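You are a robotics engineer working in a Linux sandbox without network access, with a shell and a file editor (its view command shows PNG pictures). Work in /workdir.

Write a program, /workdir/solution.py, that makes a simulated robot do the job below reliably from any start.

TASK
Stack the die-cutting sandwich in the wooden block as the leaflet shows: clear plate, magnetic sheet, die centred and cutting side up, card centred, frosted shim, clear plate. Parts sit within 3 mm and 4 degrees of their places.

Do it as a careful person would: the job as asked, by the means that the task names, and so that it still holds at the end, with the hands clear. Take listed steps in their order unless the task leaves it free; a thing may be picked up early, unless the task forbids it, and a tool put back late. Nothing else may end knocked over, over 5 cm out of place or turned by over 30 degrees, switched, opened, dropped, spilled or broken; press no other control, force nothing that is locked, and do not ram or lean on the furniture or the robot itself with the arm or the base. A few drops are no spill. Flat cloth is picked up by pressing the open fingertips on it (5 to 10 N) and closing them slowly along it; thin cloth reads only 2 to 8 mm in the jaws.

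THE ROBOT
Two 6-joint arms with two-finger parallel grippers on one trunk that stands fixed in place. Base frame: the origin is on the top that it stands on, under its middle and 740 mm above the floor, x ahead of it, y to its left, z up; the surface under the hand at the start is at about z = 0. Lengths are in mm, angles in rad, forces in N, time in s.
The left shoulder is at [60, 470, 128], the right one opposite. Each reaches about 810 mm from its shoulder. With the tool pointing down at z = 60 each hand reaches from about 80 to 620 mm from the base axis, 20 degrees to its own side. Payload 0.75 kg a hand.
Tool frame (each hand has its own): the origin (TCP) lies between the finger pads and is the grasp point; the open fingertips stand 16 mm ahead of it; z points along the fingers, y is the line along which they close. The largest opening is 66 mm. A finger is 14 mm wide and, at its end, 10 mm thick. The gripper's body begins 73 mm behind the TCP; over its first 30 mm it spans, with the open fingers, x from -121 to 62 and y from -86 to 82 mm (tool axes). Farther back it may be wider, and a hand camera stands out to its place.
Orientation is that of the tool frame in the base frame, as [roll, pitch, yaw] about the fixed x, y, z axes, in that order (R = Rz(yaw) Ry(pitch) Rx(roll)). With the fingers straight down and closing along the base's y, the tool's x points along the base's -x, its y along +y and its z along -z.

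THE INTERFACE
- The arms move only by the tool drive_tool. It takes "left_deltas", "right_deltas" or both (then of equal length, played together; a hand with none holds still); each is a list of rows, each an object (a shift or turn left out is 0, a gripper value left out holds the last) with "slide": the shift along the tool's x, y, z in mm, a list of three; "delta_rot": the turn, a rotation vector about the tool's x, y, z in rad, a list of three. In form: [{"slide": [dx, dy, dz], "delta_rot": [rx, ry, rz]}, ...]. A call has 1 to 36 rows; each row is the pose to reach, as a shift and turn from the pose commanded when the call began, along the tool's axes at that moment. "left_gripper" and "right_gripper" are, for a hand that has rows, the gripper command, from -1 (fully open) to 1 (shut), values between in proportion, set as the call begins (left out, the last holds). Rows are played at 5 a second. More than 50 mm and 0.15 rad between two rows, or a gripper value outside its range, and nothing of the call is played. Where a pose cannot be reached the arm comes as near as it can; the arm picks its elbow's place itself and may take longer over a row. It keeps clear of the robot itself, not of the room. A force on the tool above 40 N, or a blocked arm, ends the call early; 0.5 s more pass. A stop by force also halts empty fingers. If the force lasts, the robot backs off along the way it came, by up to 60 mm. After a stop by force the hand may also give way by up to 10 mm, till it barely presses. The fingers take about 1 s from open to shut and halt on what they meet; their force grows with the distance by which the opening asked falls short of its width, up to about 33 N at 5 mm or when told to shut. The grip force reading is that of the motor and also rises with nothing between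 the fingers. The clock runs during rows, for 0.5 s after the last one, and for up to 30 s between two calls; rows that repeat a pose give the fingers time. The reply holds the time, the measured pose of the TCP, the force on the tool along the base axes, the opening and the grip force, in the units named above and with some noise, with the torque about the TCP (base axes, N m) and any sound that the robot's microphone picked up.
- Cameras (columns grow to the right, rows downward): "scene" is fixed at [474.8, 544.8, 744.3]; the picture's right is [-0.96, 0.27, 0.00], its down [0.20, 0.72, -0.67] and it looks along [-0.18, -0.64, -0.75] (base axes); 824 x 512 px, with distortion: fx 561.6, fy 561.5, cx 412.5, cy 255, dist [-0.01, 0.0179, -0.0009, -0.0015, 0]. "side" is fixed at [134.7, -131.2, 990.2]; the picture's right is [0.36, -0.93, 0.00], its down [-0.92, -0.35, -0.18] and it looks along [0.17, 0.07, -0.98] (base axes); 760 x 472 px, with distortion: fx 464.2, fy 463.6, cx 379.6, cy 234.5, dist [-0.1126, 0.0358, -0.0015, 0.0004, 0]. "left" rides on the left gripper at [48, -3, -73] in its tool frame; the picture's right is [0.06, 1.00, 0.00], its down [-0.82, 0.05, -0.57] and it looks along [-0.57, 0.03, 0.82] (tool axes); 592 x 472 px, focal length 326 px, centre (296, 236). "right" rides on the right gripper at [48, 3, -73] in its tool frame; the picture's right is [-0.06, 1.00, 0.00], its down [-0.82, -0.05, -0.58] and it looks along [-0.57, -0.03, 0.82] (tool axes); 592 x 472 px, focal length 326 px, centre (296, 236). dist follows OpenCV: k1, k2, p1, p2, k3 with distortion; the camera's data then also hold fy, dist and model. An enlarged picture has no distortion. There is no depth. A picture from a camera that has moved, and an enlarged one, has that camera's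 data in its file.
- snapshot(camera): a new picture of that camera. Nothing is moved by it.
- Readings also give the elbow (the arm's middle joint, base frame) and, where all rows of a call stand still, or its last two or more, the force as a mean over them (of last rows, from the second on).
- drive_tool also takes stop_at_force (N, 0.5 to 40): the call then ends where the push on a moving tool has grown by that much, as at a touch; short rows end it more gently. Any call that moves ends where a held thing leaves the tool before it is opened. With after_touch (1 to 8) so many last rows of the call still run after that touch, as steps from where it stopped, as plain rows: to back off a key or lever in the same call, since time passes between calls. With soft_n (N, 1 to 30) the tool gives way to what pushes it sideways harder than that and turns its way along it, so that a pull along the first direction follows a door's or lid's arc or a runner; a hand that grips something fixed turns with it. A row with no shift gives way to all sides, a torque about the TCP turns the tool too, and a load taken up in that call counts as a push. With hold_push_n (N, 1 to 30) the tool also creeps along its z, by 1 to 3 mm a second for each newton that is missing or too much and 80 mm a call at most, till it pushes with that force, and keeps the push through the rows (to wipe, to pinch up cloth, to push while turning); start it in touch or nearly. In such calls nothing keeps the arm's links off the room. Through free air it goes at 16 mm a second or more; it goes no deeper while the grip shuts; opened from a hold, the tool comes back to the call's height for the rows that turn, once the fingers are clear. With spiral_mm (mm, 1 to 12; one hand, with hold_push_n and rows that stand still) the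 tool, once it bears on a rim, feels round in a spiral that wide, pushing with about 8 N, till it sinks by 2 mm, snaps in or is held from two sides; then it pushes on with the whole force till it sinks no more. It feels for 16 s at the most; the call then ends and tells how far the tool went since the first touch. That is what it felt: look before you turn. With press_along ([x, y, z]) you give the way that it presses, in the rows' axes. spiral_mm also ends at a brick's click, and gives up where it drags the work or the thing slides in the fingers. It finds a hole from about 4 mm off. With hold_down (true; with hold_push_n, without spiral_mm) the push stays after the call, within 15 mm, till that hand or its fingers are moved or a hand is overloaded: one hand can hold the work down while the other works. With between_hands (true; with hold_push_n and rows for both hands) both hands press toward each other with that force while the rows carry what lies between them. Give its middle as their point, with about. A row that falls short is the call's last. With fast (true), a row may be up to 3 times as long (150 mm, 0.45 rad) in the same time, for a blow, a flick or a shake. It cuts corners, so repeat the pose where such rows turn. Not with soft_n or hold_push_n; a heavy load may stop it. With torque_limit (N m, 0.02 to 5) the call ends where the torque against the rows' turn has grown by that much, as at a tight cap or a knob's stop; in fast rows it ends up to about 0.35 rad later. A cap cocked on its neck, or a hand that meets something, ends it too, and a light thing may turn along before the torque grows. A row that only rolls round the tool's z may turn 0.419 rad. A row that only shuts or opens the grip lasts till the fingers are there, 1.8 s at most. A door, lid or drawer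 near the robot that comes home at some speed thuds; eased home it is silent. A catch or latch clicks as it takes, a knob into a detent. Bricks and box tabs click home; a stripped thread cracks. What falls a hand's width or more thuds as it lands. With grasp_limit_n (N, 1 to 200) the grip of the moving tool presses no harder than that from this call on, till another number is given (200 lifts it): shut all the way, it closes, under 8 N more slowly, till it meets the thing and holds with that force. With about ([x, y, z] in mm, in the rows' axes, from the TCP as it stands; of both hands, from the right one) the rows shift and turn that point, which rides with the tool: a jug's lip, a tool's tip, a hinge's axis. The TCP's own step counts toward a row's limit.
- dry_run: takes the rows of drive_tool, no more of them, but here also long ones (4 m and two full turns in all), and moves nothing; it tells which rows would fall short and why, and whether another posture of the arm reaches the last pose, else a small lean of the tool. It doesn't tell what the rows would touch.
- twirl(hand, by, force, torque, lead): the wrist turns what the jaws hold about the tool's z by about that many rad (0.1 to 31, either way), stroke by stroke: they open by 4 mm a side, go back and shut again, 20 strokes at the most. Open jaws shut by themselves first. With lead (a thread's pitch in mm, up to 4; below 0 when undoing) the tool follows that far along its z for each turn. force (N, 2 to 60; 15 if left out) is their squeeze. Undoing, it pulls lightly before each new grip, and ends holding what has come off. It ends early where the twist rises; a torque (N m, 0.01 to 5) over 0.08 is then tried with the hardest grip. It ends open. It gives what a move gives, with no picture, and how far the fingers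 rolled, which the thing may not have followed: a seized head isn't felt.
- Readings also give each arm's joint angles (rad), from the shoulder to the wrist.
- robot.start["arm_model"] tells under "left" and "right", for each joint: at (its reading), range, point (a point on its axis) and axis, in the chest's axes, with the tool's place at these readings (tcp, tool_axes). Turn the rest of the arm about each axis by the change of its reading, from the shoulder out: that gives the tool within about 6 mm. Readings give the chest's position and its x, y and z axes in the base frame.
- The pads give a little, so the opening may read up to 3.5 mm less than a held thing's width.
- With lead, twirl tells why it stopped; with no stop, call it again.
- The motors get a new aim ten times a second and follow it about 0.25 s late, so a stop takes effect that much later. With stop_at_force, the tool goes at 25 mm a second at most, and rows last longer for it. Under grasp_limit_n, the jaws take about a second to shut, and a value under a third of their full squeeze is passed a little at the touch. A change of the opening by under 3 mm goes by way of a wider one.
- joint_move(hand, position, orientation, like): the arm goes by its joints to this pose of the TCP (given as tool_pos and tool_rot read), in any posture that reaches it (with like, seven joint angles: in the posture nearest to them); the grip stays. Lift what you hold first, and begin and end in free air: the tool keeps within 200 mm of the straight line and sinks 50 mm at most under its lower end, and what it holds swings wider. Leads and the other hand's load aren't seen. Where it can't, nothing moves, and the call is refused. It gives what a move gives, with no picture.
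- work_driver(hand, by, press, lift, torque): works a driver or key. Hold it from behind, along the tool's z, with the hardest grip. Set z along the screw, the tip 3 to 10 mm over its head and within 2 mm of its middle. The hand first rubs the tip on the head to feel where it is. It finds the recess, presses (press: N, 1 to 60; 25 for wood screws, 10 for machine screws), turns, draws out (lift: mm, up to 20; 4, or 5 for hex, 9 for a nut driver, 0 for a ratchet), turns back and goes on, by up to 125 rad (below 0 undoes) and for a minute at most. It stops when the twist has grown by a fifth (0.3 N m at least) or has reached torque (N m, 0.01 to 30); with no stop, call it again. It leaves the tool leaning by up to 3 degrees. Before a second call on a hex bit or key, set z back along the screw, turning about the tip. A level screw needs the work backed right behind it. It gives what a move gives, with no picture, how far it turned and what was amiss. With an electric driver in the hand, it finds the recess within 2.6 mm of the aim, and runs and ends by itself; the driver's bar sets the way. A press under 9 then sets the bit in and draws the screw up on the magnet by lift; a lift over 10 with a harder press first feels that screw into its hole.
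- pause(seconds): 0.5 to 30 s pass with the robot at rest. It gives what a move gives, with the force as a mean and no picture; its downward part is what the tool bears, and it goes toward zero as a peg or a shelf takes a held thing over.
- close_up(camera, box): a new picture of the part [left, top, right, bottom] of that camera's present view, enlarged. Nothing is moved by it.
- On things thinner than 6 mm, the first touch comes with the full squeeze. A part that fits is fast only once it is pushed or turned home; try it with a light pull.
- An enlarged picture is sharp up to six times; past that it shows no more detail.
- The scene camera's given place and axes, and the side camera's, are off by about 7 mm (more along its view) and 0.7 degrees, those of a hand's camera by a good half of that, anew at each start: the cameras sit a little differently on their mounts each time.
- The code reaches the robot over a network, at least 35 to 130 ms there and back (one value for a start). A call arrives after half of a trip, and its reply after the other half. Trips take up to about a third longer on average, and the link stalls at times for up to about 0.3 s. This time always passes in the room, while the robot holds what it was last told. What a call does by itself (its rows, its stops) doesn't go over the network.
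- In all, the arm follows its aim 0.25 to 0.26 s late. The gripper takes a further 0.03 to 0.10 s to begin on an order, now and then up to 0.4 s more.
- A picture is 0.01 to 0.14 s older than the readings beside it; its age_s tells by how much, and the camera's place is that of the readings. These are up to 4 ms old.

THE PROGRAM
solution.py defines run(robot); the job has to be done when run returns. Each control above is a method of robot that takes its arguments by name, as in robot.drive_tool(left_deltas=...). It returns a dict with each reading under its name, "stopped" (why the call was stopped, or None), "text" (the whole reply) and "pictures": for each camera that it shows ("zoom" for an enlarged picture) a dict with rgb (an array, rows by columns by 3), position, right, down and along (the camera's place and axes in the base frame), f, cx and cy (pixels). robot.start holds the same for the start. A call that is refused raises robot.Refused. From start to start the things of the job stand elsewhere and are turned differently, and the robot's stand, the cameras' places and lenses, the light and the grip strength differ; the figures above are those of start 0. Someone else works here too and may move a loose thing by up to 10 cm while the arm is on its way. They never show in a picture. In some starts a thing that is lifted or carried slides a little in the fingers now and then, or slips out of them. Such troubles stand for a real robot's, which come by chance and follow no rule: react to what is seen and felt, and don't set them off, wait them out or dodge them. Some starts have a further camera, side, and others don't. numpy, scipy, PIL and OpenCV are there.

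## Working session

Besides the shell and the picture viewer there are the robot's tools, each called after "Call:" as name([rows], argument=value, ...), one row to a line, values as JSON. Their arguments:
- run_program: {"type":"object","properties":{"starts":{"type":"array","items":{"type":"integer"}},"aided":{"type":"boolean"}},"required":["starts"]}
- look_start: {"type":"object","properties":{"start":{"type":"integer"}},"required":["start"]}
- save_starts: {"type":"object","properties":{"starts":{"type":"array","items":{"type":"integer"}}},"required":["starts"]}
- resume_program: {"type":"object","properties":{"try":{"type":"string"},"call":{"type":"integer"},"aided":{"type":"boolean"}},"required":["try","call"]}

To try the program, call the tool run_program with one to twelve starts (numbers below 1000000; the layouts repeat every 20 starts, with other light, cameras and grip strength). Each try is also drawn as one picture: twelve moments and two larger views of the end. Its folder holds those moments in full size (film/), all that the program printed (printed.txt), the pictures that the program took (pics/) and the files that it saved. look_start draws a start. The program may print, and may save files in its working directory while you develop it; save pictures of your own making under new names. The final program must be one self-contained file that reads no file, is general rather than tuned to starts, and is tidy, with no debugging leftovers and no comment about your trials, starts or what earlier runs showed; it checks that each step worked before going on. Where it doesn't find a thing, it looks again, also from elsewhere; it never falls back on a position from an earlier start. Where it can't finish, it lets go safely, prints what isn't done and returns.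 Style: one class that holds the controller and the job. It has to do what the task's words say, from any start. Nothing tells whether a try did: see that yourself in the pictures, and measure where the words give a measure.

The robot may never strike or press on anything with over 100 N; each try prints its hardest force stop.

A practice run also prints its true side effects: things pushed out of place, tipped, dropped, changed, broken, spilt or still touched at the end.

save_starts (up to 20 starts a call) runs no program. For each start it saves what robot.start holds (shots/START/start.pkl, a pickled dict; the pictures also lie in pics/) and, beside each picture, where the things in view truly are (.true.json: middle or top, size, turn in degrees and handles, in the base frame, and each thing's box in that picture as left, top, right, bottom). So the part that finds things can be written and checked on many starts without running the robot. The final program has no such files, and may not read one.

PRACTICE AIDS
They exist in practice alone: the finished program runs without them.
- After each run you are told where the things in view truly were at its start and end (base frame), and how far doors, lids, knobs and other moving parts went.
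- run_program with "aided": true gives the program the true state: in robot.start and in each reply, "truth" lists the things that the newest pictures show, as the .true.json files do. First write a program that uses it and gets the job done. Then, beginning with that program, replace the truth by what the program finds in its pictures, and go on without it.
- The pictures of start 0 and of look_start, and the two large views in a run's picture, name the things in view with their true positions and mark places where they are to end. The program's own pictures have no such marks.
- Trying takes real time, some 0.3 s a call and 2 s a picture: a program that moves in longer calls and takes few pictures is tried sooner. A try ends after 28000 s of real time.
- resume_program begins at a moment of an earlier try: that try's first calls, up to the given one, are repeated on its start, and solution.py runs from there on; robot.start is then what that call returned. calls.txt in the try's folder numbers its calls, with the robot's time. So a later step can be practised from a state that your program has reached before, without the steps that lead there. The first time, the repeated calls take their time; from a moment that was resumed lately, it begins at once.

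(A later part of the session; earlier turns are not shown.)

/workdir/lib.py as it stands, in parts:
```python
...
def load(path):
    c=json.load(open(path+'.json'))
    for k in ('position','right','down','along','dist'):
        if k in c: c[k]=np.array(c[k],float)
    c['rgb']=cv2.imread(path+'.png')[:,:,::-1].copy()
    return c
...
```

View /workdir/tmp/j1.png

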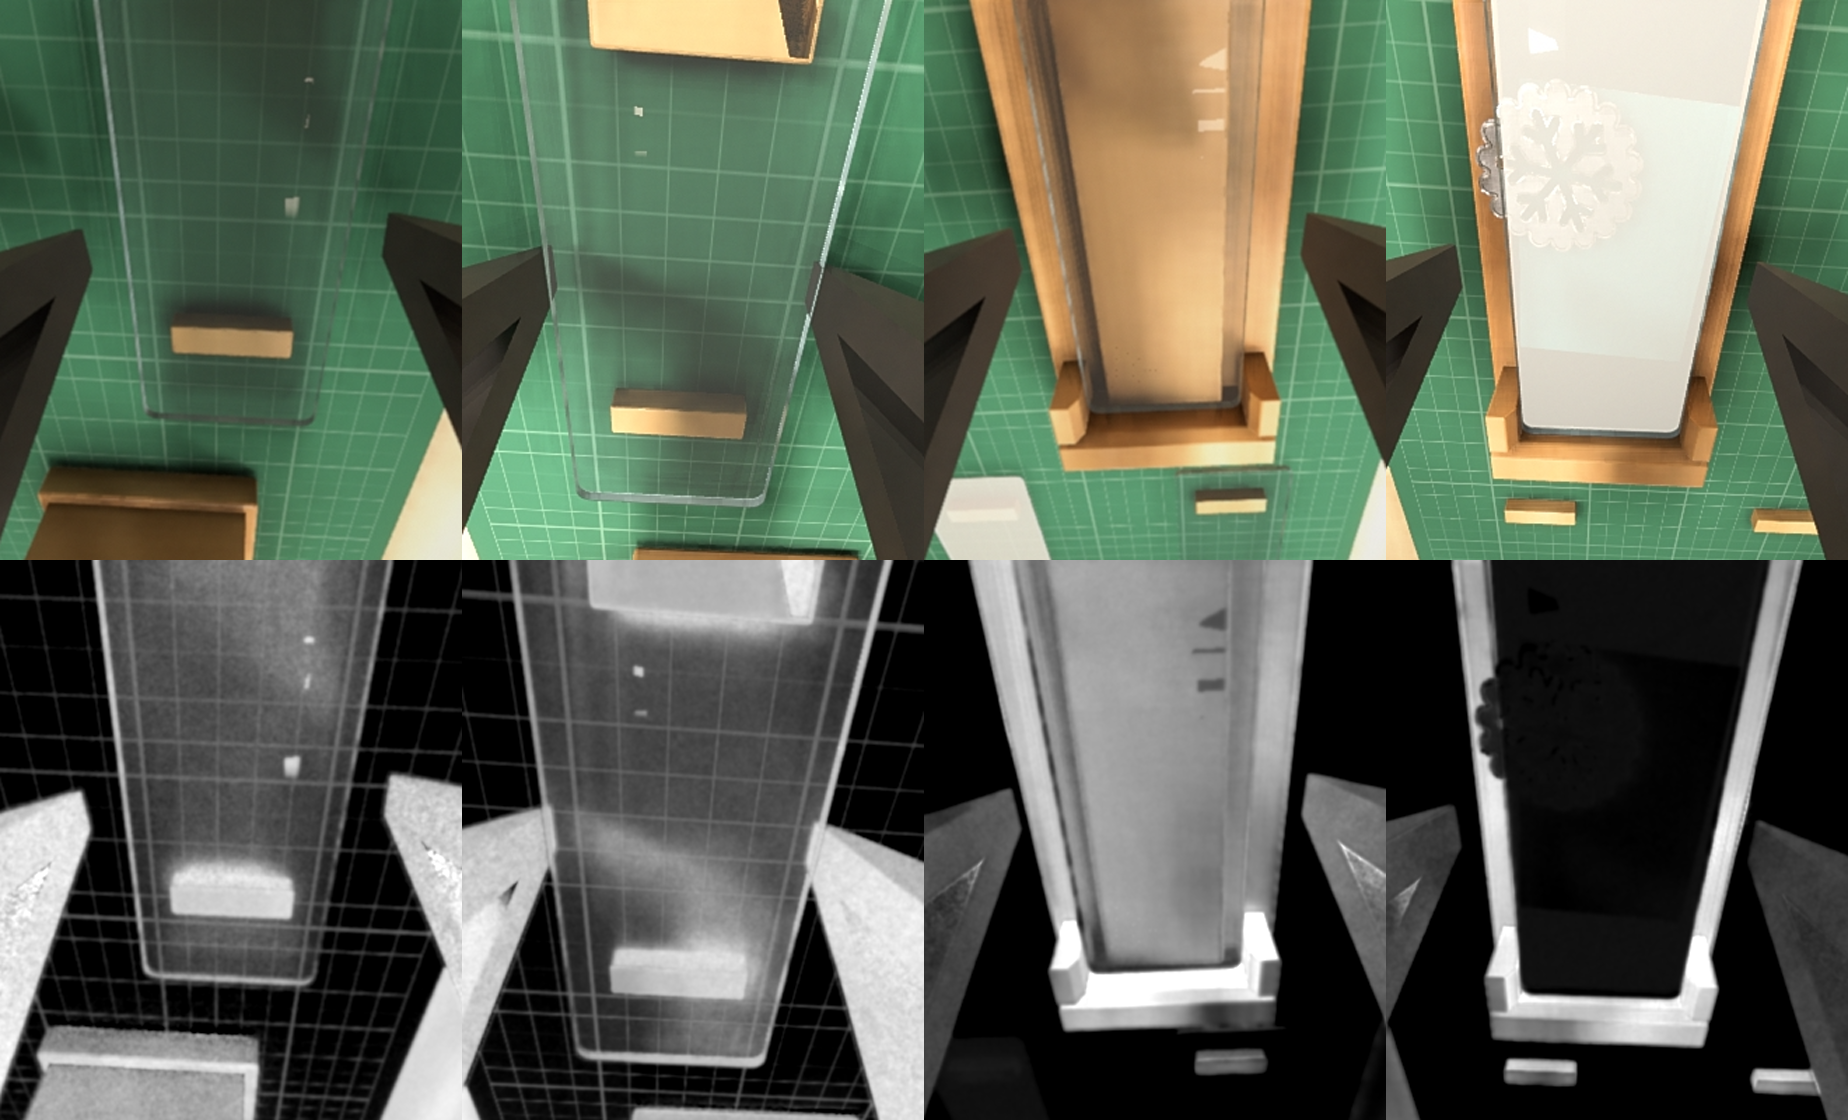

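```bash
cd /workdir && ls && cat core.py
```

```text
an1.py
an10.py
an11.py
an12.py
an13.py
an14.py
an15.py
an16.py
an17.py
an18.py
an19.py
an2.py
an3.py
an4.py
an5.py
an6.py
an7.py
an8.py
an9.py
core.py
exp2.py
exp3.py
exp4.py
exp_common.py
grid.py
lib.py
mont.py
pics
runs
shots
solution.py
start0
tmp
import itertools

import cv2
import numpy as np
from scipy.spatial.transform import Rotation

HANDS = ("left", "right")
JOINTS = [0, 1, 3, 4, 5, 6]
DEAD_BAND = np.array([5.0, 10.0, 9.0, 12.0, 2.2, 4.5]) * 1e-3
DOWN = np.diag([-1.0, 1.0, -1.0])
TIP_IN_TOOL = (3.0, 0.0, 16.0)
FULL_GAP = 66.0
FINGER_OUTLINE = np.array([[10.9, 15.0, -30], [4.9, 1.9, 0], [4.9, -0.15, 0], [-4.9, -0.15, 0], [-23.1, 5.0, -50]])


def turn(w):
    return Rotation.from_rotvec(w).as_matrix()


def frame(R=np.eye(3), p=(0, 0, 0)):
    T = np.eye(4)
    T[:3, :3], T[:3, 3] = R, p
    return T


def shift(x=0.0, y=0.0, z=0.0):
    return frame(p=(x, y, z))


def level(x, y, z, yaw):
    return frame(turn([0, 0, yaw]), (x, y, z))


def inverse(T):
    return frame(T[:3, :3].T, -T[:3, :3].T @ T[:3, 3])


def carry(T, points):
    return np.asarray(points) @ T[:3, :3].T + T[:3, 3]


def yaw_of(T):
    return np.arctan2(T[1, 0], T[0, 0])


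def wrap(angle, period=2 * np.pi):
    return (angle + period / 2) % period - period / 2


def unit(v):
    return v / np.maximum(np.linalg.norm(v, axis=-1, keepdims=True), 1e-9)


def twist(A, B):
    """Shift and turn, along the common axes, that lead from pose A to pose B."""
    return np.r_[B[:3, 3] - A[:3, 3], Rotation.from_matrix(B[:3, :3] @ A[:3, :3].T).as_rotvec()]


def nudged(T, step):
    return frame(turn(step[3:]) @ T[:3, :3], T[:3, 3] + step[:3])


def camera_frame(pic):
    u, _, vt = np.linalg.svd(np.c_[pic["right"], pic["down"], pic["along"]])
    return frame(u @ vt, pic["position"])


def pixels(pic, points):
    """Picture places of points given in the camera's frame."""
    return points[..., :2] / np.maximum(points[..., 2:], 1.0) * pic["f"] + (pic["cx"], pic["cy"])


def sample(image, uv):
    uv = (uv - 0.5).astype(np.float32)
    return cv2.remap(image, uv[..., 0], uv[..., 1], cv2.INTER_LINEAR, borderMode=cv2.BORDER_REPLICATE)


def mat_mask(rgb):
    r, g, b = cv2.split(cv2.GaussianBlur(rgb.astype(np.float32), (0, 0), 1.0) + 4)
    return (g > 1.12 * r) & (g > 1.08 * b) & (g > 25) & (g - b > 0.3 * (g - r))


def grid_marks(pic, sigma=1.3):
    """Points on the mat's printed lines: their rays, the normals of their lines' planes of sight, their contrast."""
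    mat = cv2.morphologyEx(mat_mask(pic["rgb"]).astype(np.uint8), cv2.MORPH_CLOSE, np.ones((3, 3)))
    mat = cv2.erode(mat, np.ones((7, 7)), borderValue=0) > 0
    grey = np.log(pic["rgb"].astype(np.float32) @ np.float32([0.4, 0.4, 0.2]) + 10)
    x = np.arange(-6.0, 7.0)
    g0 = np.exp(-x * x / 2 / sigma ** 2)
    g0 /= g0.sum()
    g1, g2 = x * g0 / sigma ** 2, (x * x - x * x @ g0) * g0 / sigma ** 4
    gx, gy, xx, yy, xy = (cv2.sepFilter2D(grey, -1, a, b) for a, b in ((g1, g0), (g0, g1), (g2, g0), (g0, g2), (g1, g1)))
    spread = np.hypot((xx - yy) / 2, xy)
    across, along = spread - (xx + yy) / 2, -spread - (xx + yy) / 2
    weight = np.maximum(across, 0) ** 2
    angle = 0.5 * np.arctan2(*(cv2.GaussianBlur(weight * m, (0, 0), 1.5) for m in (-2 * xy, yy - xx)))
    nx, ny = np.cos(angle), np.sin(angle)
    crest = (gx * nx + gy * ny) / np.maximum(across, 1e-6)
    on = mat & (across > 0.003) & (np.abs(along) < 0.4 * across) & (np.abs(crest) < 0.6)
    v, u = np.nonzero(on)
    nx, ny, crest = nx[on], ny[on], crest[on]
    rays = np.c_[(u + 0.5 + crest * nx - pic["cx"]) / pic["f"], (v + 0.5 + crest * ny - pic["cy"]) / pic["f"], np.ones(len(u))]
    return rays, unit(np.cross(rays, np.c_[-ny, nx, np.zeros(len(u))])), across[on]


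def camera_on_grid(pic, guess):
    """The camera's pose over the mat's 10 mm grid (every fifth line bold) that is nearest to the guess, or None."""
    rays, planes, contrast = grid_marks(pic)
    if len(rays) < 400:
        return None
    trust = np.minimum(contrast / np.percentile(contrast, 80), 1.0)
    R = guess[:3, :3]
    for scale in (0.15, 0.1, 0.06, 0.04, 0.03, 0.03, 0.02, 0.02):
        normals = planes @ R.T
        axis = np.argmax(np.abs(normals[:, :2]), axis=1)
        runs = np.eye(3)[1 - axis]
        miss, J = (normals * runs).sum(1), np.cross(normals, runs)
        w = trust / (1 + (miss / scale) ** 2) ** 2
        R = turn(-np.linalg.solve(J.T @ (J * w[:, None]) + 1e-3 * np.eye(3), J.T @ (w * miss))) @ R
    keep = (np.abs(miss) < 0.1) & (unit(rays @ R.T)[:, 2] < -0.3)
    rays, axis, trust, contrast = rays[keep], axis[keep], trust[keep], contrast[keep]
    if np.bincount(axis, minlength=2).min() < 80:
        return None
    each = np.arange(len(axis))
    d = unit(rays @ R.T)
    slope, w = -d[each, axis] / d[:, 2], trust * d[:, 2] ** 4
    heights = guess[2, 3] + np.arange(-22, 22, 0.25)
    waves = np.array([np.exp(0.2j * np.pi * np.outer(heights, slope[axis == i])) @ w[axis == i] for i in (0, 1)])
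    best = np.argmax(np.abs(waves).sum(0))
    p = np.r_[-np.angle(waves[:, best]) * 5 / np.pi, heights[best]]
    for scale in (4, 3, 2, 1.5, 1, 1, 0.7, 0.7):
        d = rays @ R.T
        reach = -p[2] / d[:, 2]
        place = p[axis] + d[each, axis] * reach
        pull = np.eye(3)[axis] - np.outer(d[each, axis] / d[:, 2], (0, 0, 1))
        mm_per_px = np.linalg.norm((pull @ R)[:, :2], axis=1) * reach / pic["f"]
        miss = wrap(place, 10) / mm_per_px
        J = np.c_[pull, np.cross(d * reach[:, None], pull)] / mm_per_px[:, None]
        w = trust / (1 + (miss / scale) ** 2) ** 2
        step = -np.linalg.solve(J.T @ (J * w[:, None]) + np.diag([1e-3] * 3 + [10.0] * 3), J.T @ (w * miss))
        p, R = p + step[:3], turn(step[3:]) @ R
    fits = np.abs(miss) < 0.8
    if fits.mean() < 0.6:
        return None
    line, ink = np.round(place / 10).astype(int), np.log(contrast * mm_per_px)
    for i in (0, 1):
        own = fits & (axis == i)
        ids, counts = np.unique(line[own], return_counts=True)
        ids, counts = ids[counts >= 8], counts[counts >= 8]
        if len(ids) < 4:
            return None
        bold = np.array([np.median(ink[own & (line == k)]) for k in ids])
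        bold -= [np.median(bold[np.abs(ids - k) <= 3]) for k in ids]
        votes = np.bincount(ids % 5, bold * np.sqrt(5 * counts / counts.sum()), minlength=5)
        clear = votes.max() - np.sort(votes)[-2] > 0.5
        p[i] = guess[i, 3] + wrap(p[i] - 10 * np.argmax(votes) - guess[i, 3], 50 if clear else 10)
    return frame(R, p)


def grid_yaw(pic, guess):
    """The turn, within 45 degrees, of the mat's lines about the vertical of the guess's frame, or None."""
    _, planes, contrast = grid_marks(pic)
    if len(planes) < 400:
        return None
    n = planes @ guess[:3, :3].T
    return np.angle(np.minimum(contrast, np.percentile(contrast, 80)) @ (n[:, 0] + 1j * n[:, 1]) ** 4) / 4


def finger_edges(gap):
    """Points on both fingers' outlines in the tip frame, with the outline's direction there."""
    points, runs = [], []
    for side in (-1, 1):
        corners = (FINGER_OUTLINE + (0, gap / 2, 0)) * (1, side, 1)
        for i, count in ((0, 16), (2, 8), (3, 16)):
            points.append(corners[i] + np.outer(np.linspace(0.12, 0.88, count), corners[i + 1] - corners[i]))
            runs.append(np.tile(-side * unit(corners[i + 1] - corners[i]), (count, 1)))
    return np.vstack(points), np.vstack(runs)


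def camera_on_hand(pic, nominal, gap):
    """The camera's pose in the tip frame, from where it sees the fingers, or None."""
    points, runs = finger_edges(gap)
    green = pic["rgb"][..., 1].astype(np.float32)

    def outline(step):
        T = inverse(nudged(nominal, step))
        uv = pixels(pic, carry(T, points))
        t = unit(pixels(pic, carry(T, points + 0.1 * runs)) - uv)
        return uv, np.c_[t[:, 1], -t[:, 0]]

    def slopes(step):
        return np.array([outline(step + 1e-4 * e)[0] - outline(step)[0] for e in np.eye(6)]) / 1e-4

    step = np.zeros(6)
    uv, normal = outline(step)
    tries = np.mgrid[-11:12, -11:12, -11:12].reshape(3, -1).T * 1.2
    moved = uv + np.einsum("ki,inj->knj", tries, slopes(step)[:3])
    soft = cv2.GaussianBlur(np.log(green + 10), (0, 0), 2)
    score = np.clip(sample(soft, moved + 4 * normal) - sample(soft, moved - 4 * normal), -0.5, 0.6).mean(1)
    step[:3] = tries[np.argmax(score - 2e-4 * (tries ** 2).sum(1))]
    sharp = cv2.GaussianBlur(green, (0, 0), 0.7)
    prior = np.diag(np.array([4, 4, 4, 0.005, 0.005, 0.005]) ** -2.0)
    for span in (12, 6, 3, 2, 2):
        uv, normal = outline(step)
        offsets = np.arange(-span - 1, span + 1.01, 0.125)
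        profile = sample(sharp, uv[:, None] + normal[:, None] * offsets[:, None])
        rise = profile[:, 16:] - profile[:, :-16]
        miss = offsets[8:-8][rise.argmax(1)]
        J = (slopes(step) * normal).sum(2).T
        change = np.zeros(6)
        for _ in range(4):
            w = (rise.max(1) > 8) / (1 + ((miss - J @ change) / (0.4 * span)) ** 2) / 0.16
            change = np.linalg.solve(J.T @ (J * w[:, None]) + prior, J.T @ (w * miss) - prior @ step)
        step += change
    fits = (rise.max(1) > 8) & (np.abs(miss) < 0.8)
    return nudged(nominal, step) if fits.mean() > 0.8 else None


class Arms:
    def __init__(self, robot):
        self.robot = robot
        self.state = robot.start
        self.model = robot.start["arm_model"]
        self.chest = np.array(robot.start["chest position"], float)
        self.aim = {h: self.read(h) for h in HANDS}
        self.sag = {h: np.zeros(6) for h in HANDS}
        self.error = {h: np.zeros(6) for h in HANDS}
        self.mount = {}
        self.base = shift(z=-9.0)

    def read(self, hand):
        R = Rotation.from_euler("xyz", self.state[hand + "_tool_rot"]).as_matrix()
        return frame(R, self.state[hand + "_tool_pos"]) @ shift(*TIP_IN_TOOL)

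    def tip(self, hand):
        return nudged(self.base @ self.read(hand), self.error[hand])

    def gap(self, hand):
        return self.state[hand + "_finger_gap"]

    def jacobian(self, hand):
        model, angles = self.model[hand], self.state[hand + "_joint angles"]
        T, tip, columns = frame(p=self.chest), self.read(hand)[:3, 3], []
        for i in JOINTS:
            axis, point = unit(np.array(model["axis"][i])), np.array(model["point"][i])
            now = T[:3, :3] @ axis
            columns.append(np.r_[np.cross(now, tip - carry(T, point)), now])
            R = turn(axis * (angles[i] - model["at"][i]))
            T = T @ frame(R, point - R @ point)
        return np.array(columns).T

    def drive(self, hand, aims, **options):
        """Play poses of the tip frame (base frame) as rows; tell whether all were played."""
        tool = shift(*TIP_IN_TOOL)
        steps = [tool @ inverse(self.aim[hand]) @ aim @ inverse(tool) for aim in aims]
        rows = [{"slide": T[:3, 3].tolist(), "delta_rot": Rotation.from_matrix(T[:3, :3]).as_rotvec().tolist()} for T in steps]
        self.state = self.robot.drive_tool(**{hand + "_deltas": rows}, **options)
        self.aim[hand] = self.read(hand) if self.state["stopped"] else aims[-1]
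        return not self.state["stopped"]

    def to_base(self, hand, goal):
        return inverse(self.base) @ nudged(goal, -self.error[hand])

    def travel(self, hand, goal, stride=30.0, **options):
        start, way = self.aim[hand], twist(self.aim[hand], self.to_base(hand, goal))
        count = int(min(34, 2 + 1.5 * max(np.linalg.norm(way[:3]) / stride, np.linalg.norm(way[3:]) / 0.13)))
        eased = [t * t * (3 - 2 * t) for t in np.arange(1, count + 1) / count]
        return self.drive(hand, [nudged(start, way * t) for t in eased], **options)

    def step(self, hand, goal, stride=3.0):
        """One move that allows for each joint's friction."""
        start, J = self.read(hand), self.jacobian(hand)
        way = twist(start, self.to_base(hand, goal))
        weights = np.array([1, 1, 1, 30, 30, 70.0])
        plans = []
        for free in itertools.product((True, False), repeat=6):
            change = np.zeros(6)
            if any(free):
                change[list(free)] = np.linalg.lstsq(J[:, list(free)] * weights[:, None], way * weights, rcond=None)[0]
            cost = np.sum(((J @ change - way) * weights) ** 2) + np.dot(free, [0.02, 0.08, 0.08, 0.1, 0.01, 0.005])
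            plans.append((cost, change))
        change = min(plans, key=lambda plan: plan[0])[1]
        way, sense = J @ change, np.sign(change)
        lead = J @ (self.sag[hand] + 0.9 * DEAD_BAND * sense)
        count = int(min(33, 1 + max(np.linalg.norm(way[:3]) / stride, np.linalg.norm(way[3:]) / 0.03)))
        aims = [nudged(start, way * k / count + lead) for k in range(1, count + 1)]
        first = nudged(self.aim[hand], twist(self.aim[hand], nudged(start, lead)) * 0.8)
        done = self.drive(hand, [first] + aims + aims[-1:])
        if done:
            lag = np.linalg.solve(self.jacobian(hand), twist(self.read(hand), self.aim[hand]))
            news = np.abs(sense) * (lag - 0.9 * DEAD_BAND * sense - self.sag[hand])
            self.sag[hand] = self.sag[hand] + 0.7 * np.clip(news, -0.008, 0.008)
        return done

    def settle(self, hand, goal, within=0.5, tries=6):
        for k in range(tries + 1):
            off = twist(self.tip(hand), goal)
            self.note('settle', k, off[:3], np.degrees(off[3:]), self.sag[hand] * 1000)
            if np.max(np.abs(off) / (within * np.array([1, 1, 1, 0.03, 0.03, 0.012]))) < 1:
                return True
            if k == tries or not self.step(hand, goal):
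                return False

    def set_jaws(self, hand, gap, rows=5, **options):
        command = float(np.clip(1 - 2 * gap / FULL_GAP, -1, 1))
        return self.drive(hand, [self.aim[hand]] * rows, **{hand + "_gripper": command}, **options)

    def picture(self, camera):
        return self.robot.snapshot(camera=camera)["pictures"][camera]

    def look(self, hand):
        pic = self.picture(hand)
        guess = self.tip(hand) @ self.mount[hand]
        camera = camera_on_grid(pic, guess)
        if camera is not None:
            self.error[hand] = twist(self.base @ self.read(hand), camera @ inverse(self.mount[hand]))
        pic.update(pose=guess if camera is None else camera, sure=camera is not None, gap=self.gap(hand), hand=hand, mount=self.mount[hand])
        return pic
```

```bash
cd /workdir && cat exp2.py && cat lib.py mont.py && ls runs
```

```text
import pickle
np.set_printoptions(precision=2,suppress=True,linewidth=200)
LOG=[]
class X(Arms):
    def note(self,*a): print('%.0f'%self.state['time_s'],*a)
    def see(self,h,tag):
        p=self.look(h); p['tag']=tag; p['tip']=self.tip(h); LOG.append(p); self.note('look',tag,p['sure'],self.error[h][:3],np.degrees(self.error[h][3:]),'tip',p['tip'][:3,3],'gap',self.gap(h),self.state[h+'_gripper_force']); return p
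    def zoom(self,P,tag,w=70):
        c=self.robot.start['pictures']['scene']; u,v=pixels(c,carry(inverse(camera_frame(c))@inverse(self.base),P))
        p=self.robot.close_up(camera='scene',box=[int(u-w),int(v-w*.62),int(u+w),int(v+w*.62)])['pictures']['zoom']; p['tag']=tag; LOG.append(p)
    def truth(self,name):
        r=self.robot.snapshot(camera='scene')
        for t in r['truth']:
            if name in t['name']: print('   truth',t['name'],t['centre'],t['yaw'],t['tilt'],t['foot_top_z'])
def run(robot):
    x=X(robot); st=robot.start
    x.base=shift(-20,-20,-9)
    for h in HANDS:
        pic=st['pictures'][h]; nom=inverse(x.read(h))@camera_frame(pic)
        x.mount[h]=camera_on_hand(pic,nom,x.gap(h)); print(h,twist(nom,x.mount[h]))
    for h,s in (('right',-1),('left',1)):
        p=[250,400*s,220]
        r=robot.joint_move(hand=h,position=p,orientation=[np.pi,0,np.pi],like=st[h+'_joint angles']); x.state=r
        x.aim[h]=frame(DOWN,p)@shift(*TIP_IN_TOOL); print(r['text'][:300])
    def job(h,name,P,yaw,width,depth,seat,force):
        G=lambda x_,y_,z_:level(x_-20,y_-20,z_,yaw)@frame(DOWN)
        x.set_jaws(h,min(66,width+12))
        x.travel(h,G(P[0],P[1],80)); x.travel(h,G(P[0],P[1],25)); x.see(h,name+' hover')
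        x.settle(h,G(P[0],P[1],18)); x.step(h,G(P[0],P[1],8-depth)); x.see(h,name+' down'); x.settle(h,G(P[0],P[1],8-depth),0.4)
        x.set_jaws(h,0,rows=8,grasp_limit_n=force); x.see(h,name+' shut'); x.zoom(G(P[0],P[1],10)[:3,3],name+' shut')
        x.travel(h,G(P[0],P[1],70),stride=15); x.see(h,name+' lifted')
        x.travel(h,G(225,70,70)); x.see(h,name+' over')
        x.settle(h,G(225,70,48)); x.see(h,name+' over2'); x.settle(h,G(225,70,46),0.4)
        x.step(h,G(225,70,36)); x.settle(h,G(225,70,max(seat-depth+0.3,seat if seat>26 else 0)+0.3),0.5,3); x.see(h,name+' seated'); x.zoom(G(225,70,30)[:3,3],name+' seated')
        x.set_jaws(h,min(66,width+8),rows=6); x.travel(h,G(225,70,70),stride=15); x.see(h,name+' left'); x.truth(name)
    try:
        job('right','plate',(195,-140),np.pi/2,56,3,26,8)
        job('right','magnet',(325,-140),np.pi/2,56,2.5,29,8)
        x.travel('right',level(230,-420,200,0)@frame(DOWN))
        job('left','die',(345,130),-np.pi/2,42,2,30,8)
        job('left','card',(345,25),-np.pi/2,52,2.5,30,4)
        job('left','shim',(325,280),-np.pi/2,56,2.5,31,6)
        job('left','plate',(195,280),-np.pi/2,56,2,33,8)
    finally:
        pickle.dump(LOG,open('log.pkl','wb'))
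import json, cv2, numpy as np, pickle
from scipy.spatial.transform import Rotation as Rot
def load(path):
    c=json.load(open(path+'.json'))
    for k in ('position','right','down','along','dist'):
        if k in c: c[k]=np.array(c[k],float)
    c['rgb']=cv2.imread(path+'.png')[:,:,::-1].copy()
    return c
def proj(c,P):
    P=np.asarray(P,float)-c['position']
    z=P@c['along']; x=P@c['right']/z; y=P@c['down']/z
    if 'dist' in c:
        k1,k2,p1,p2,k3=c['dist']; r2=x*x+y*y; s=1+r2*(k1+r2*(k2+r2*k3))
        x,y=x*s+2*p1*x*y+p2*(r2+2*x*x), y*s+p1*(r2+2*y*y)+2*p2*x*y
    return np.stack([x*c['f']+c['cx'],y*c.get('fy',c['f'])+c['cy']],-1)
def rect(c,x0,x1,y0,y1,z,s=2):
    X,Y=np.meshgrid(np.arange(x1,x0,-1/s),np.arange(y1,y0,-1/s),indexing='ij')
    uv=proj(c,np.stack([X,Y,np.full_like(X,z)],-1)).astype(np.float32)
    return cv2.remap(c['rgb'],uv[...,0],uv[...,1],cv2.INTER_LINEAR)
def save(p,rgb): cv2.imwrite(p,np.ascontiguousarray(rgb[:,:,::-1]))
import sys, cv2, numpy as np
def mont(files, out, cols=2, w=None):
    ims=[cv2.imread(f) if isinstance(f,str) else f for f in files]
    if w: ims=[cv2.resize(i,(w,int(i.shape[0]*w/i.shape[1])),interpolation=cv2.INTER_AREA) for i in ims]
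    H=max(i.shape[0] for i in ims); W=max(i.shape[1] for i in ims)
    rows=(len(ims)+cols-1)//cols
    M=np.zeros((rows*H,cols*W,3),np.uint8)
    for k,i in enumerate(ims):
        i=i.copy()
        if isinstance(files[k],str): cv2.putText(i,files[k].split('/')[-1][:-4],(4,14),0,0.5,(0,255,255),1)
        M[k//cols*H:k//cols*H+i.shape[0],k%cols*W:k%cols*W+i.shape[1]]=i
    cv2.imwrite(out,M)
if __name__=='__main__':
    mont(sys.argv[4:],sys.argv[1],int(sys.argv[2]),int(sys.argv[3]) or None)
002_start10
003_start10
004_start10
005_start18
006_start10
007_start10
007_start18
008_start10
009_start10
010_start10
011_start10
012_start10
013_start10
```

```bash
cd /workdir && cat exp4.py && cat an19.py && cat an18.py | head -80; cat shots/0/pics/000_scene.true.json | head -c 3000
```

```text
import pickle
np.set_printoptions(precision=2,suppress=True,linewidth=200)
LOG=[]
class X(Arms):
    def note(self,*a): pass
def run(robot):
    x=X(robot); st=robot.start; x.base=np.eye(4)
    for h,s in (('left',1),('right',-1)):
        p=[250,400*s,220]
        x.state=robot.joint_move(hand=h,position=p,orientation=[np.pi,0,np.pi],like=st[h+'_joint angles'])
        x.aim[h]=frame(DOWN,p)@shift(*TIP_IN_TOOL)
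    rng=np.random.default_rng(0)
    for h,P,yaw in (('left',(225,70,90),-np.pi/2),('left',(250,330,90),-np.pi/2),('right',(225,70,90),np.pi/2)):
        G=level(*P,yaw)@frame(DOWN)
        x.travel(h,G); J=x.jacobian(h)
        D=(J@np.array([5.5,13,-9.5,0,-3.5,5.5])*1e-3)[:3]; print(h,P,D)
        for tag,seq in (('none',[0,0]),('d1',[1.6,-1.5,1.4,-1.3,1.2,-1.1,1,-.9,.8,-.7,0]),
                        ('d2',np.repeat([1.4,-1.3,1.2,-1.1,1,-.9,.8,-.7,.6,0],2)),
                        ('d2s',np.repeat([1,-1,.85,-.85,.7,-.7,0],2)),
                        ('edge',[1.6,1.6,1.6,1,0,-.5,-1,-1])):
            E=[]
            for k in range(12):
                A=nudged(G,np.r_[rng.normal(0,2,3),0,0,0]); x.drive(h,[nudged(A,np.r_[D*a,0,0,0]) for a in seq])
                E.append(twist(A,x.read(h))*[1,1,1,1000,1000,1000]); LOG.append((h,P,tag,A,x.read(h),J))
            E=np.array(E)[1:]; print('  %-5s'%tag,'mean',E.mean(0),'sd',E.std(0),'joint sd',np.linalg.solve(J,(E*[1,1,1,.001,.001,.001]).T).std(1)*1000)
    pickle.dump(LOG,open('log.pkl','wb'))
import pickle, numpy as np, cv2
from mont import mont
from core import *
L=pickle.load(open('runs/006_start10/log.pkl','rb'))
ims=[]
for j in (0,52,9,59):
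    p=L[j]; rgb=p['rgb']; m=np.median(rgb[mat_mask(rgb)],0); t=np.log((cv2.GaussianBlur(rgb.astype(np.float32),(0,0),0.8)+3)/(m+3))
    r=t[...,0]-t[...,1]; b=t[...,2]-t[...,1]
    c=lambda a: cv2.resize(a[0:400,130:460],None,fx=1.4,fy=1.4,interpolation=cv2.INTER_CUBIC)
    g=lambda a,lo,hi: cv2.cvtColor(np.clip((a-lo)/(hi-lo)*255,0,255).astype(np.uint8),cv2.COLOR_GRAY2BGR)
    ims.append([c(rgb[:,:,::-1].copy()),c(g(r+b,-.1,.7)) if j in(0,52) else c(g(r-b,.2,1.2))])
mont([i[0] for i in ims]+[i[1] for i in ims],'tmp/j1.png',4)
import pickle, numpy as np,sys
from core import *
np.set_printoptions(precision=2,suppress=True,linewidth=200)
L=pickle.load(open('runs/013_start10/log.pkl','rb'))
groups={}
for h,P,tag,A,R,J in L: groups.setdefault((h,P,tag),[]).append((A[:3,3],twist(A,R)[:3]))
for h,P in sorted(set(k[:2] for k in groups)):
    X=[];E=[]
    for tag in ('d2','d2s','edge'):
        a,e=(np.array(v)[1:] for v in zip(*groups[h,P,tag])); X.append(a); E.append(e-e.mean(0))
    X=np.vstack(X);E=np.vstack(E)
    for i in range(3):
        per=np.arange(0.4,3,0.01); amp=[2*abs(np.mean(E[:,i]*np.exp(2j*np.pi*X[:,i]/p))) for p in per]
        k=np.argmax(amp); print(h,P,i,'sd %.2f'%E[:,i].std(),'best period %.2f amp %.2f'%(per[k],amp[k]),'at1 %.2f'%amp[60], 'slope',np.linalg.lstsq(X-X.mean(0),E[:,i],rcond=None)[0])
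{"time_s": 0.0, "things": [{"name": "lay-up block", "centre": [299.0, -50.0, 31.0], "size": [190.0, 84.0, 43.0], "yaw": -13.0, "tilt": 0, "foot_top_z": [9.0, 52.0], "box": [355, 242, 471, 296]}, {"name": "narrow cutting plate", "centre": [288.0, 178.0, 19.0], "size": [152.0, 56.0, 3.0], "yaw": -89.0, "tilt": 0, "foot_top_z": [17.0, 20.0], "box": [429, 341, 499, 443]}, {"name": "narrow magnetic sheet", "centre": [424.0, -240.0, 18.0], "size": [152.0, 56.0, 1.0], "yaw": -89.0, "tilt": 0, "foot_top_z": [17.0, 18.0], "box": [301, 182, 344, 242]}, {"name": "snowflake die", "centre": [440.0, 30.0, 18.0], "size": [42.0, 42.0, 2.0], "yaw": -89.0, "tilt": 0, "foot_top_z": [17.0, 19.0], "box": [325, 318, 352, 341]}, {"name": "card panel", "centre": [441.0, -75.0, 18.0], "size": [76.0, 52.0, 1.0], "yaw": -89.0, "tilt": 0, "foot_top_z": [17.0, 18.0], "box": [307, 259, 346, 299]}, {"name": "narrow frosted shim", "centre": [418.0, 180.0, 18.0], "size": [152.0, 56.0, 1.0], "yaw": -89.0, "tilt": 0, "foot_top_z": [17.0, 18.0], "box": [344, 362, 407, 469]}, {"name": "narrow cutting plate", "centre": [294.0, -242.0, 19.0], "size": [152.0, 56.0, 3.0], "yaw": -89.0, "tilt": 0, "foot_top_z": [17.0, 20.0], "box": [366, 170, 413, 228]}, {"name": "green project board", "centre": [366.0, -31.0, 9.0], "size": [620.0, 300.0, 17.0], "yaw": -89.0, "tilt": 0, "foot_top_z": [0.0, 17.0], "box": [265, 166, 538, 507]}, {"name": "sandwich leaflet", "centre": [638.0, -42.0, 133.0], "size": [420.0, 193.0, 265.0], "yaw": -89.0, "tilt": 0, "foot_top_z": [0.0, 265.0], "box": [90, 115, 286, 467]}]}
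```

View /workdir/start0/pics/000_scene.png

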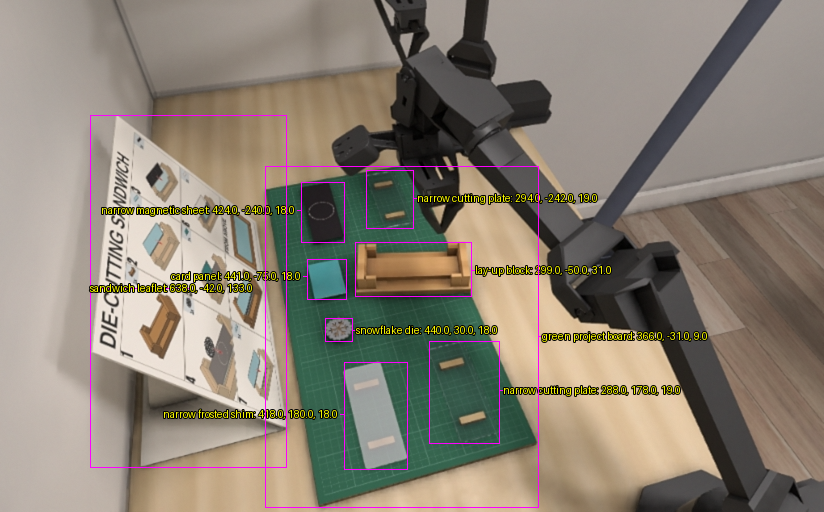

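```bash
cd /workdir && cat > an20.py <<'E'
import json,pickle,numpy as np
np.set_printoptions(precision=0,suppress=True,linewidth=220)
for s in range(20):
    T={}
    for cam in ('scene','side','left','right'):
        try: th=json.load(open(f'shots/{s}/pics/000_{cam}.true.json'))['things']
        except: continue
        for t in th: T[(t['name'],tuple(t['centre']))]=t
    b=[t for t in T.values() if 'board' in t['name']][0]
    a=np.radians(b['yaw']+90); R=np.array([[np.cos(a),np.sin(a)],[-np.sin(a),np.cos(a)]])
    out=f"{s:2d} board {b['centre'][0]:4.0f},{b['centre'][1]:4.0f},{b['yaw']:4.0f} |"
    for t in sorted(T.values(),key=lambda t:(t['name'],t['centre'][1])):
        if 'board' in t['name'] or 'leaflet' in t['name']: continue
        p=R@(np.array(t['centre'][:2])-b['centre'][:2])
        out+=f" {t['name'].split()[-1][:3]} {p[0]:4.0f},{p[1]:4.0f},{t['yaw']-b['yaw']:4.0f}"
    print(out)
st=pickle.load(open('shots/0/start.pkl','rb'))
print(st.keys()); print(st['arm_model'])
E
python an20.py
```

```text
 0 board  366, -31, -89 | pan   74, -45,   0 blo  -67, -18,  76 pla  -76,-210,   0 pla  -74, 210,   0 shi   56, 210,   0 she   54,-210,   0 die   75,  60,   0
 1 board  242,  79, -95 | pan   74, -45,   0 blo  -78,  17,  69 pla  -75,-210,   0 pla  -76, 210,   0 shi   55, 210,   0 she   55,-210,   0 die   75,  60,   0Traceback (most recent call last):
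  File "/workdir/an20.py", line 9, in <module>
    b=[t for t in T.values() if 'board' in t['name']][0]
      ~~~~~~~~~~~~~~~~~~~~~~~~~~~~~~~~~~~~~~~~~~~~~~~^^^
IndexError: list index out of range
```

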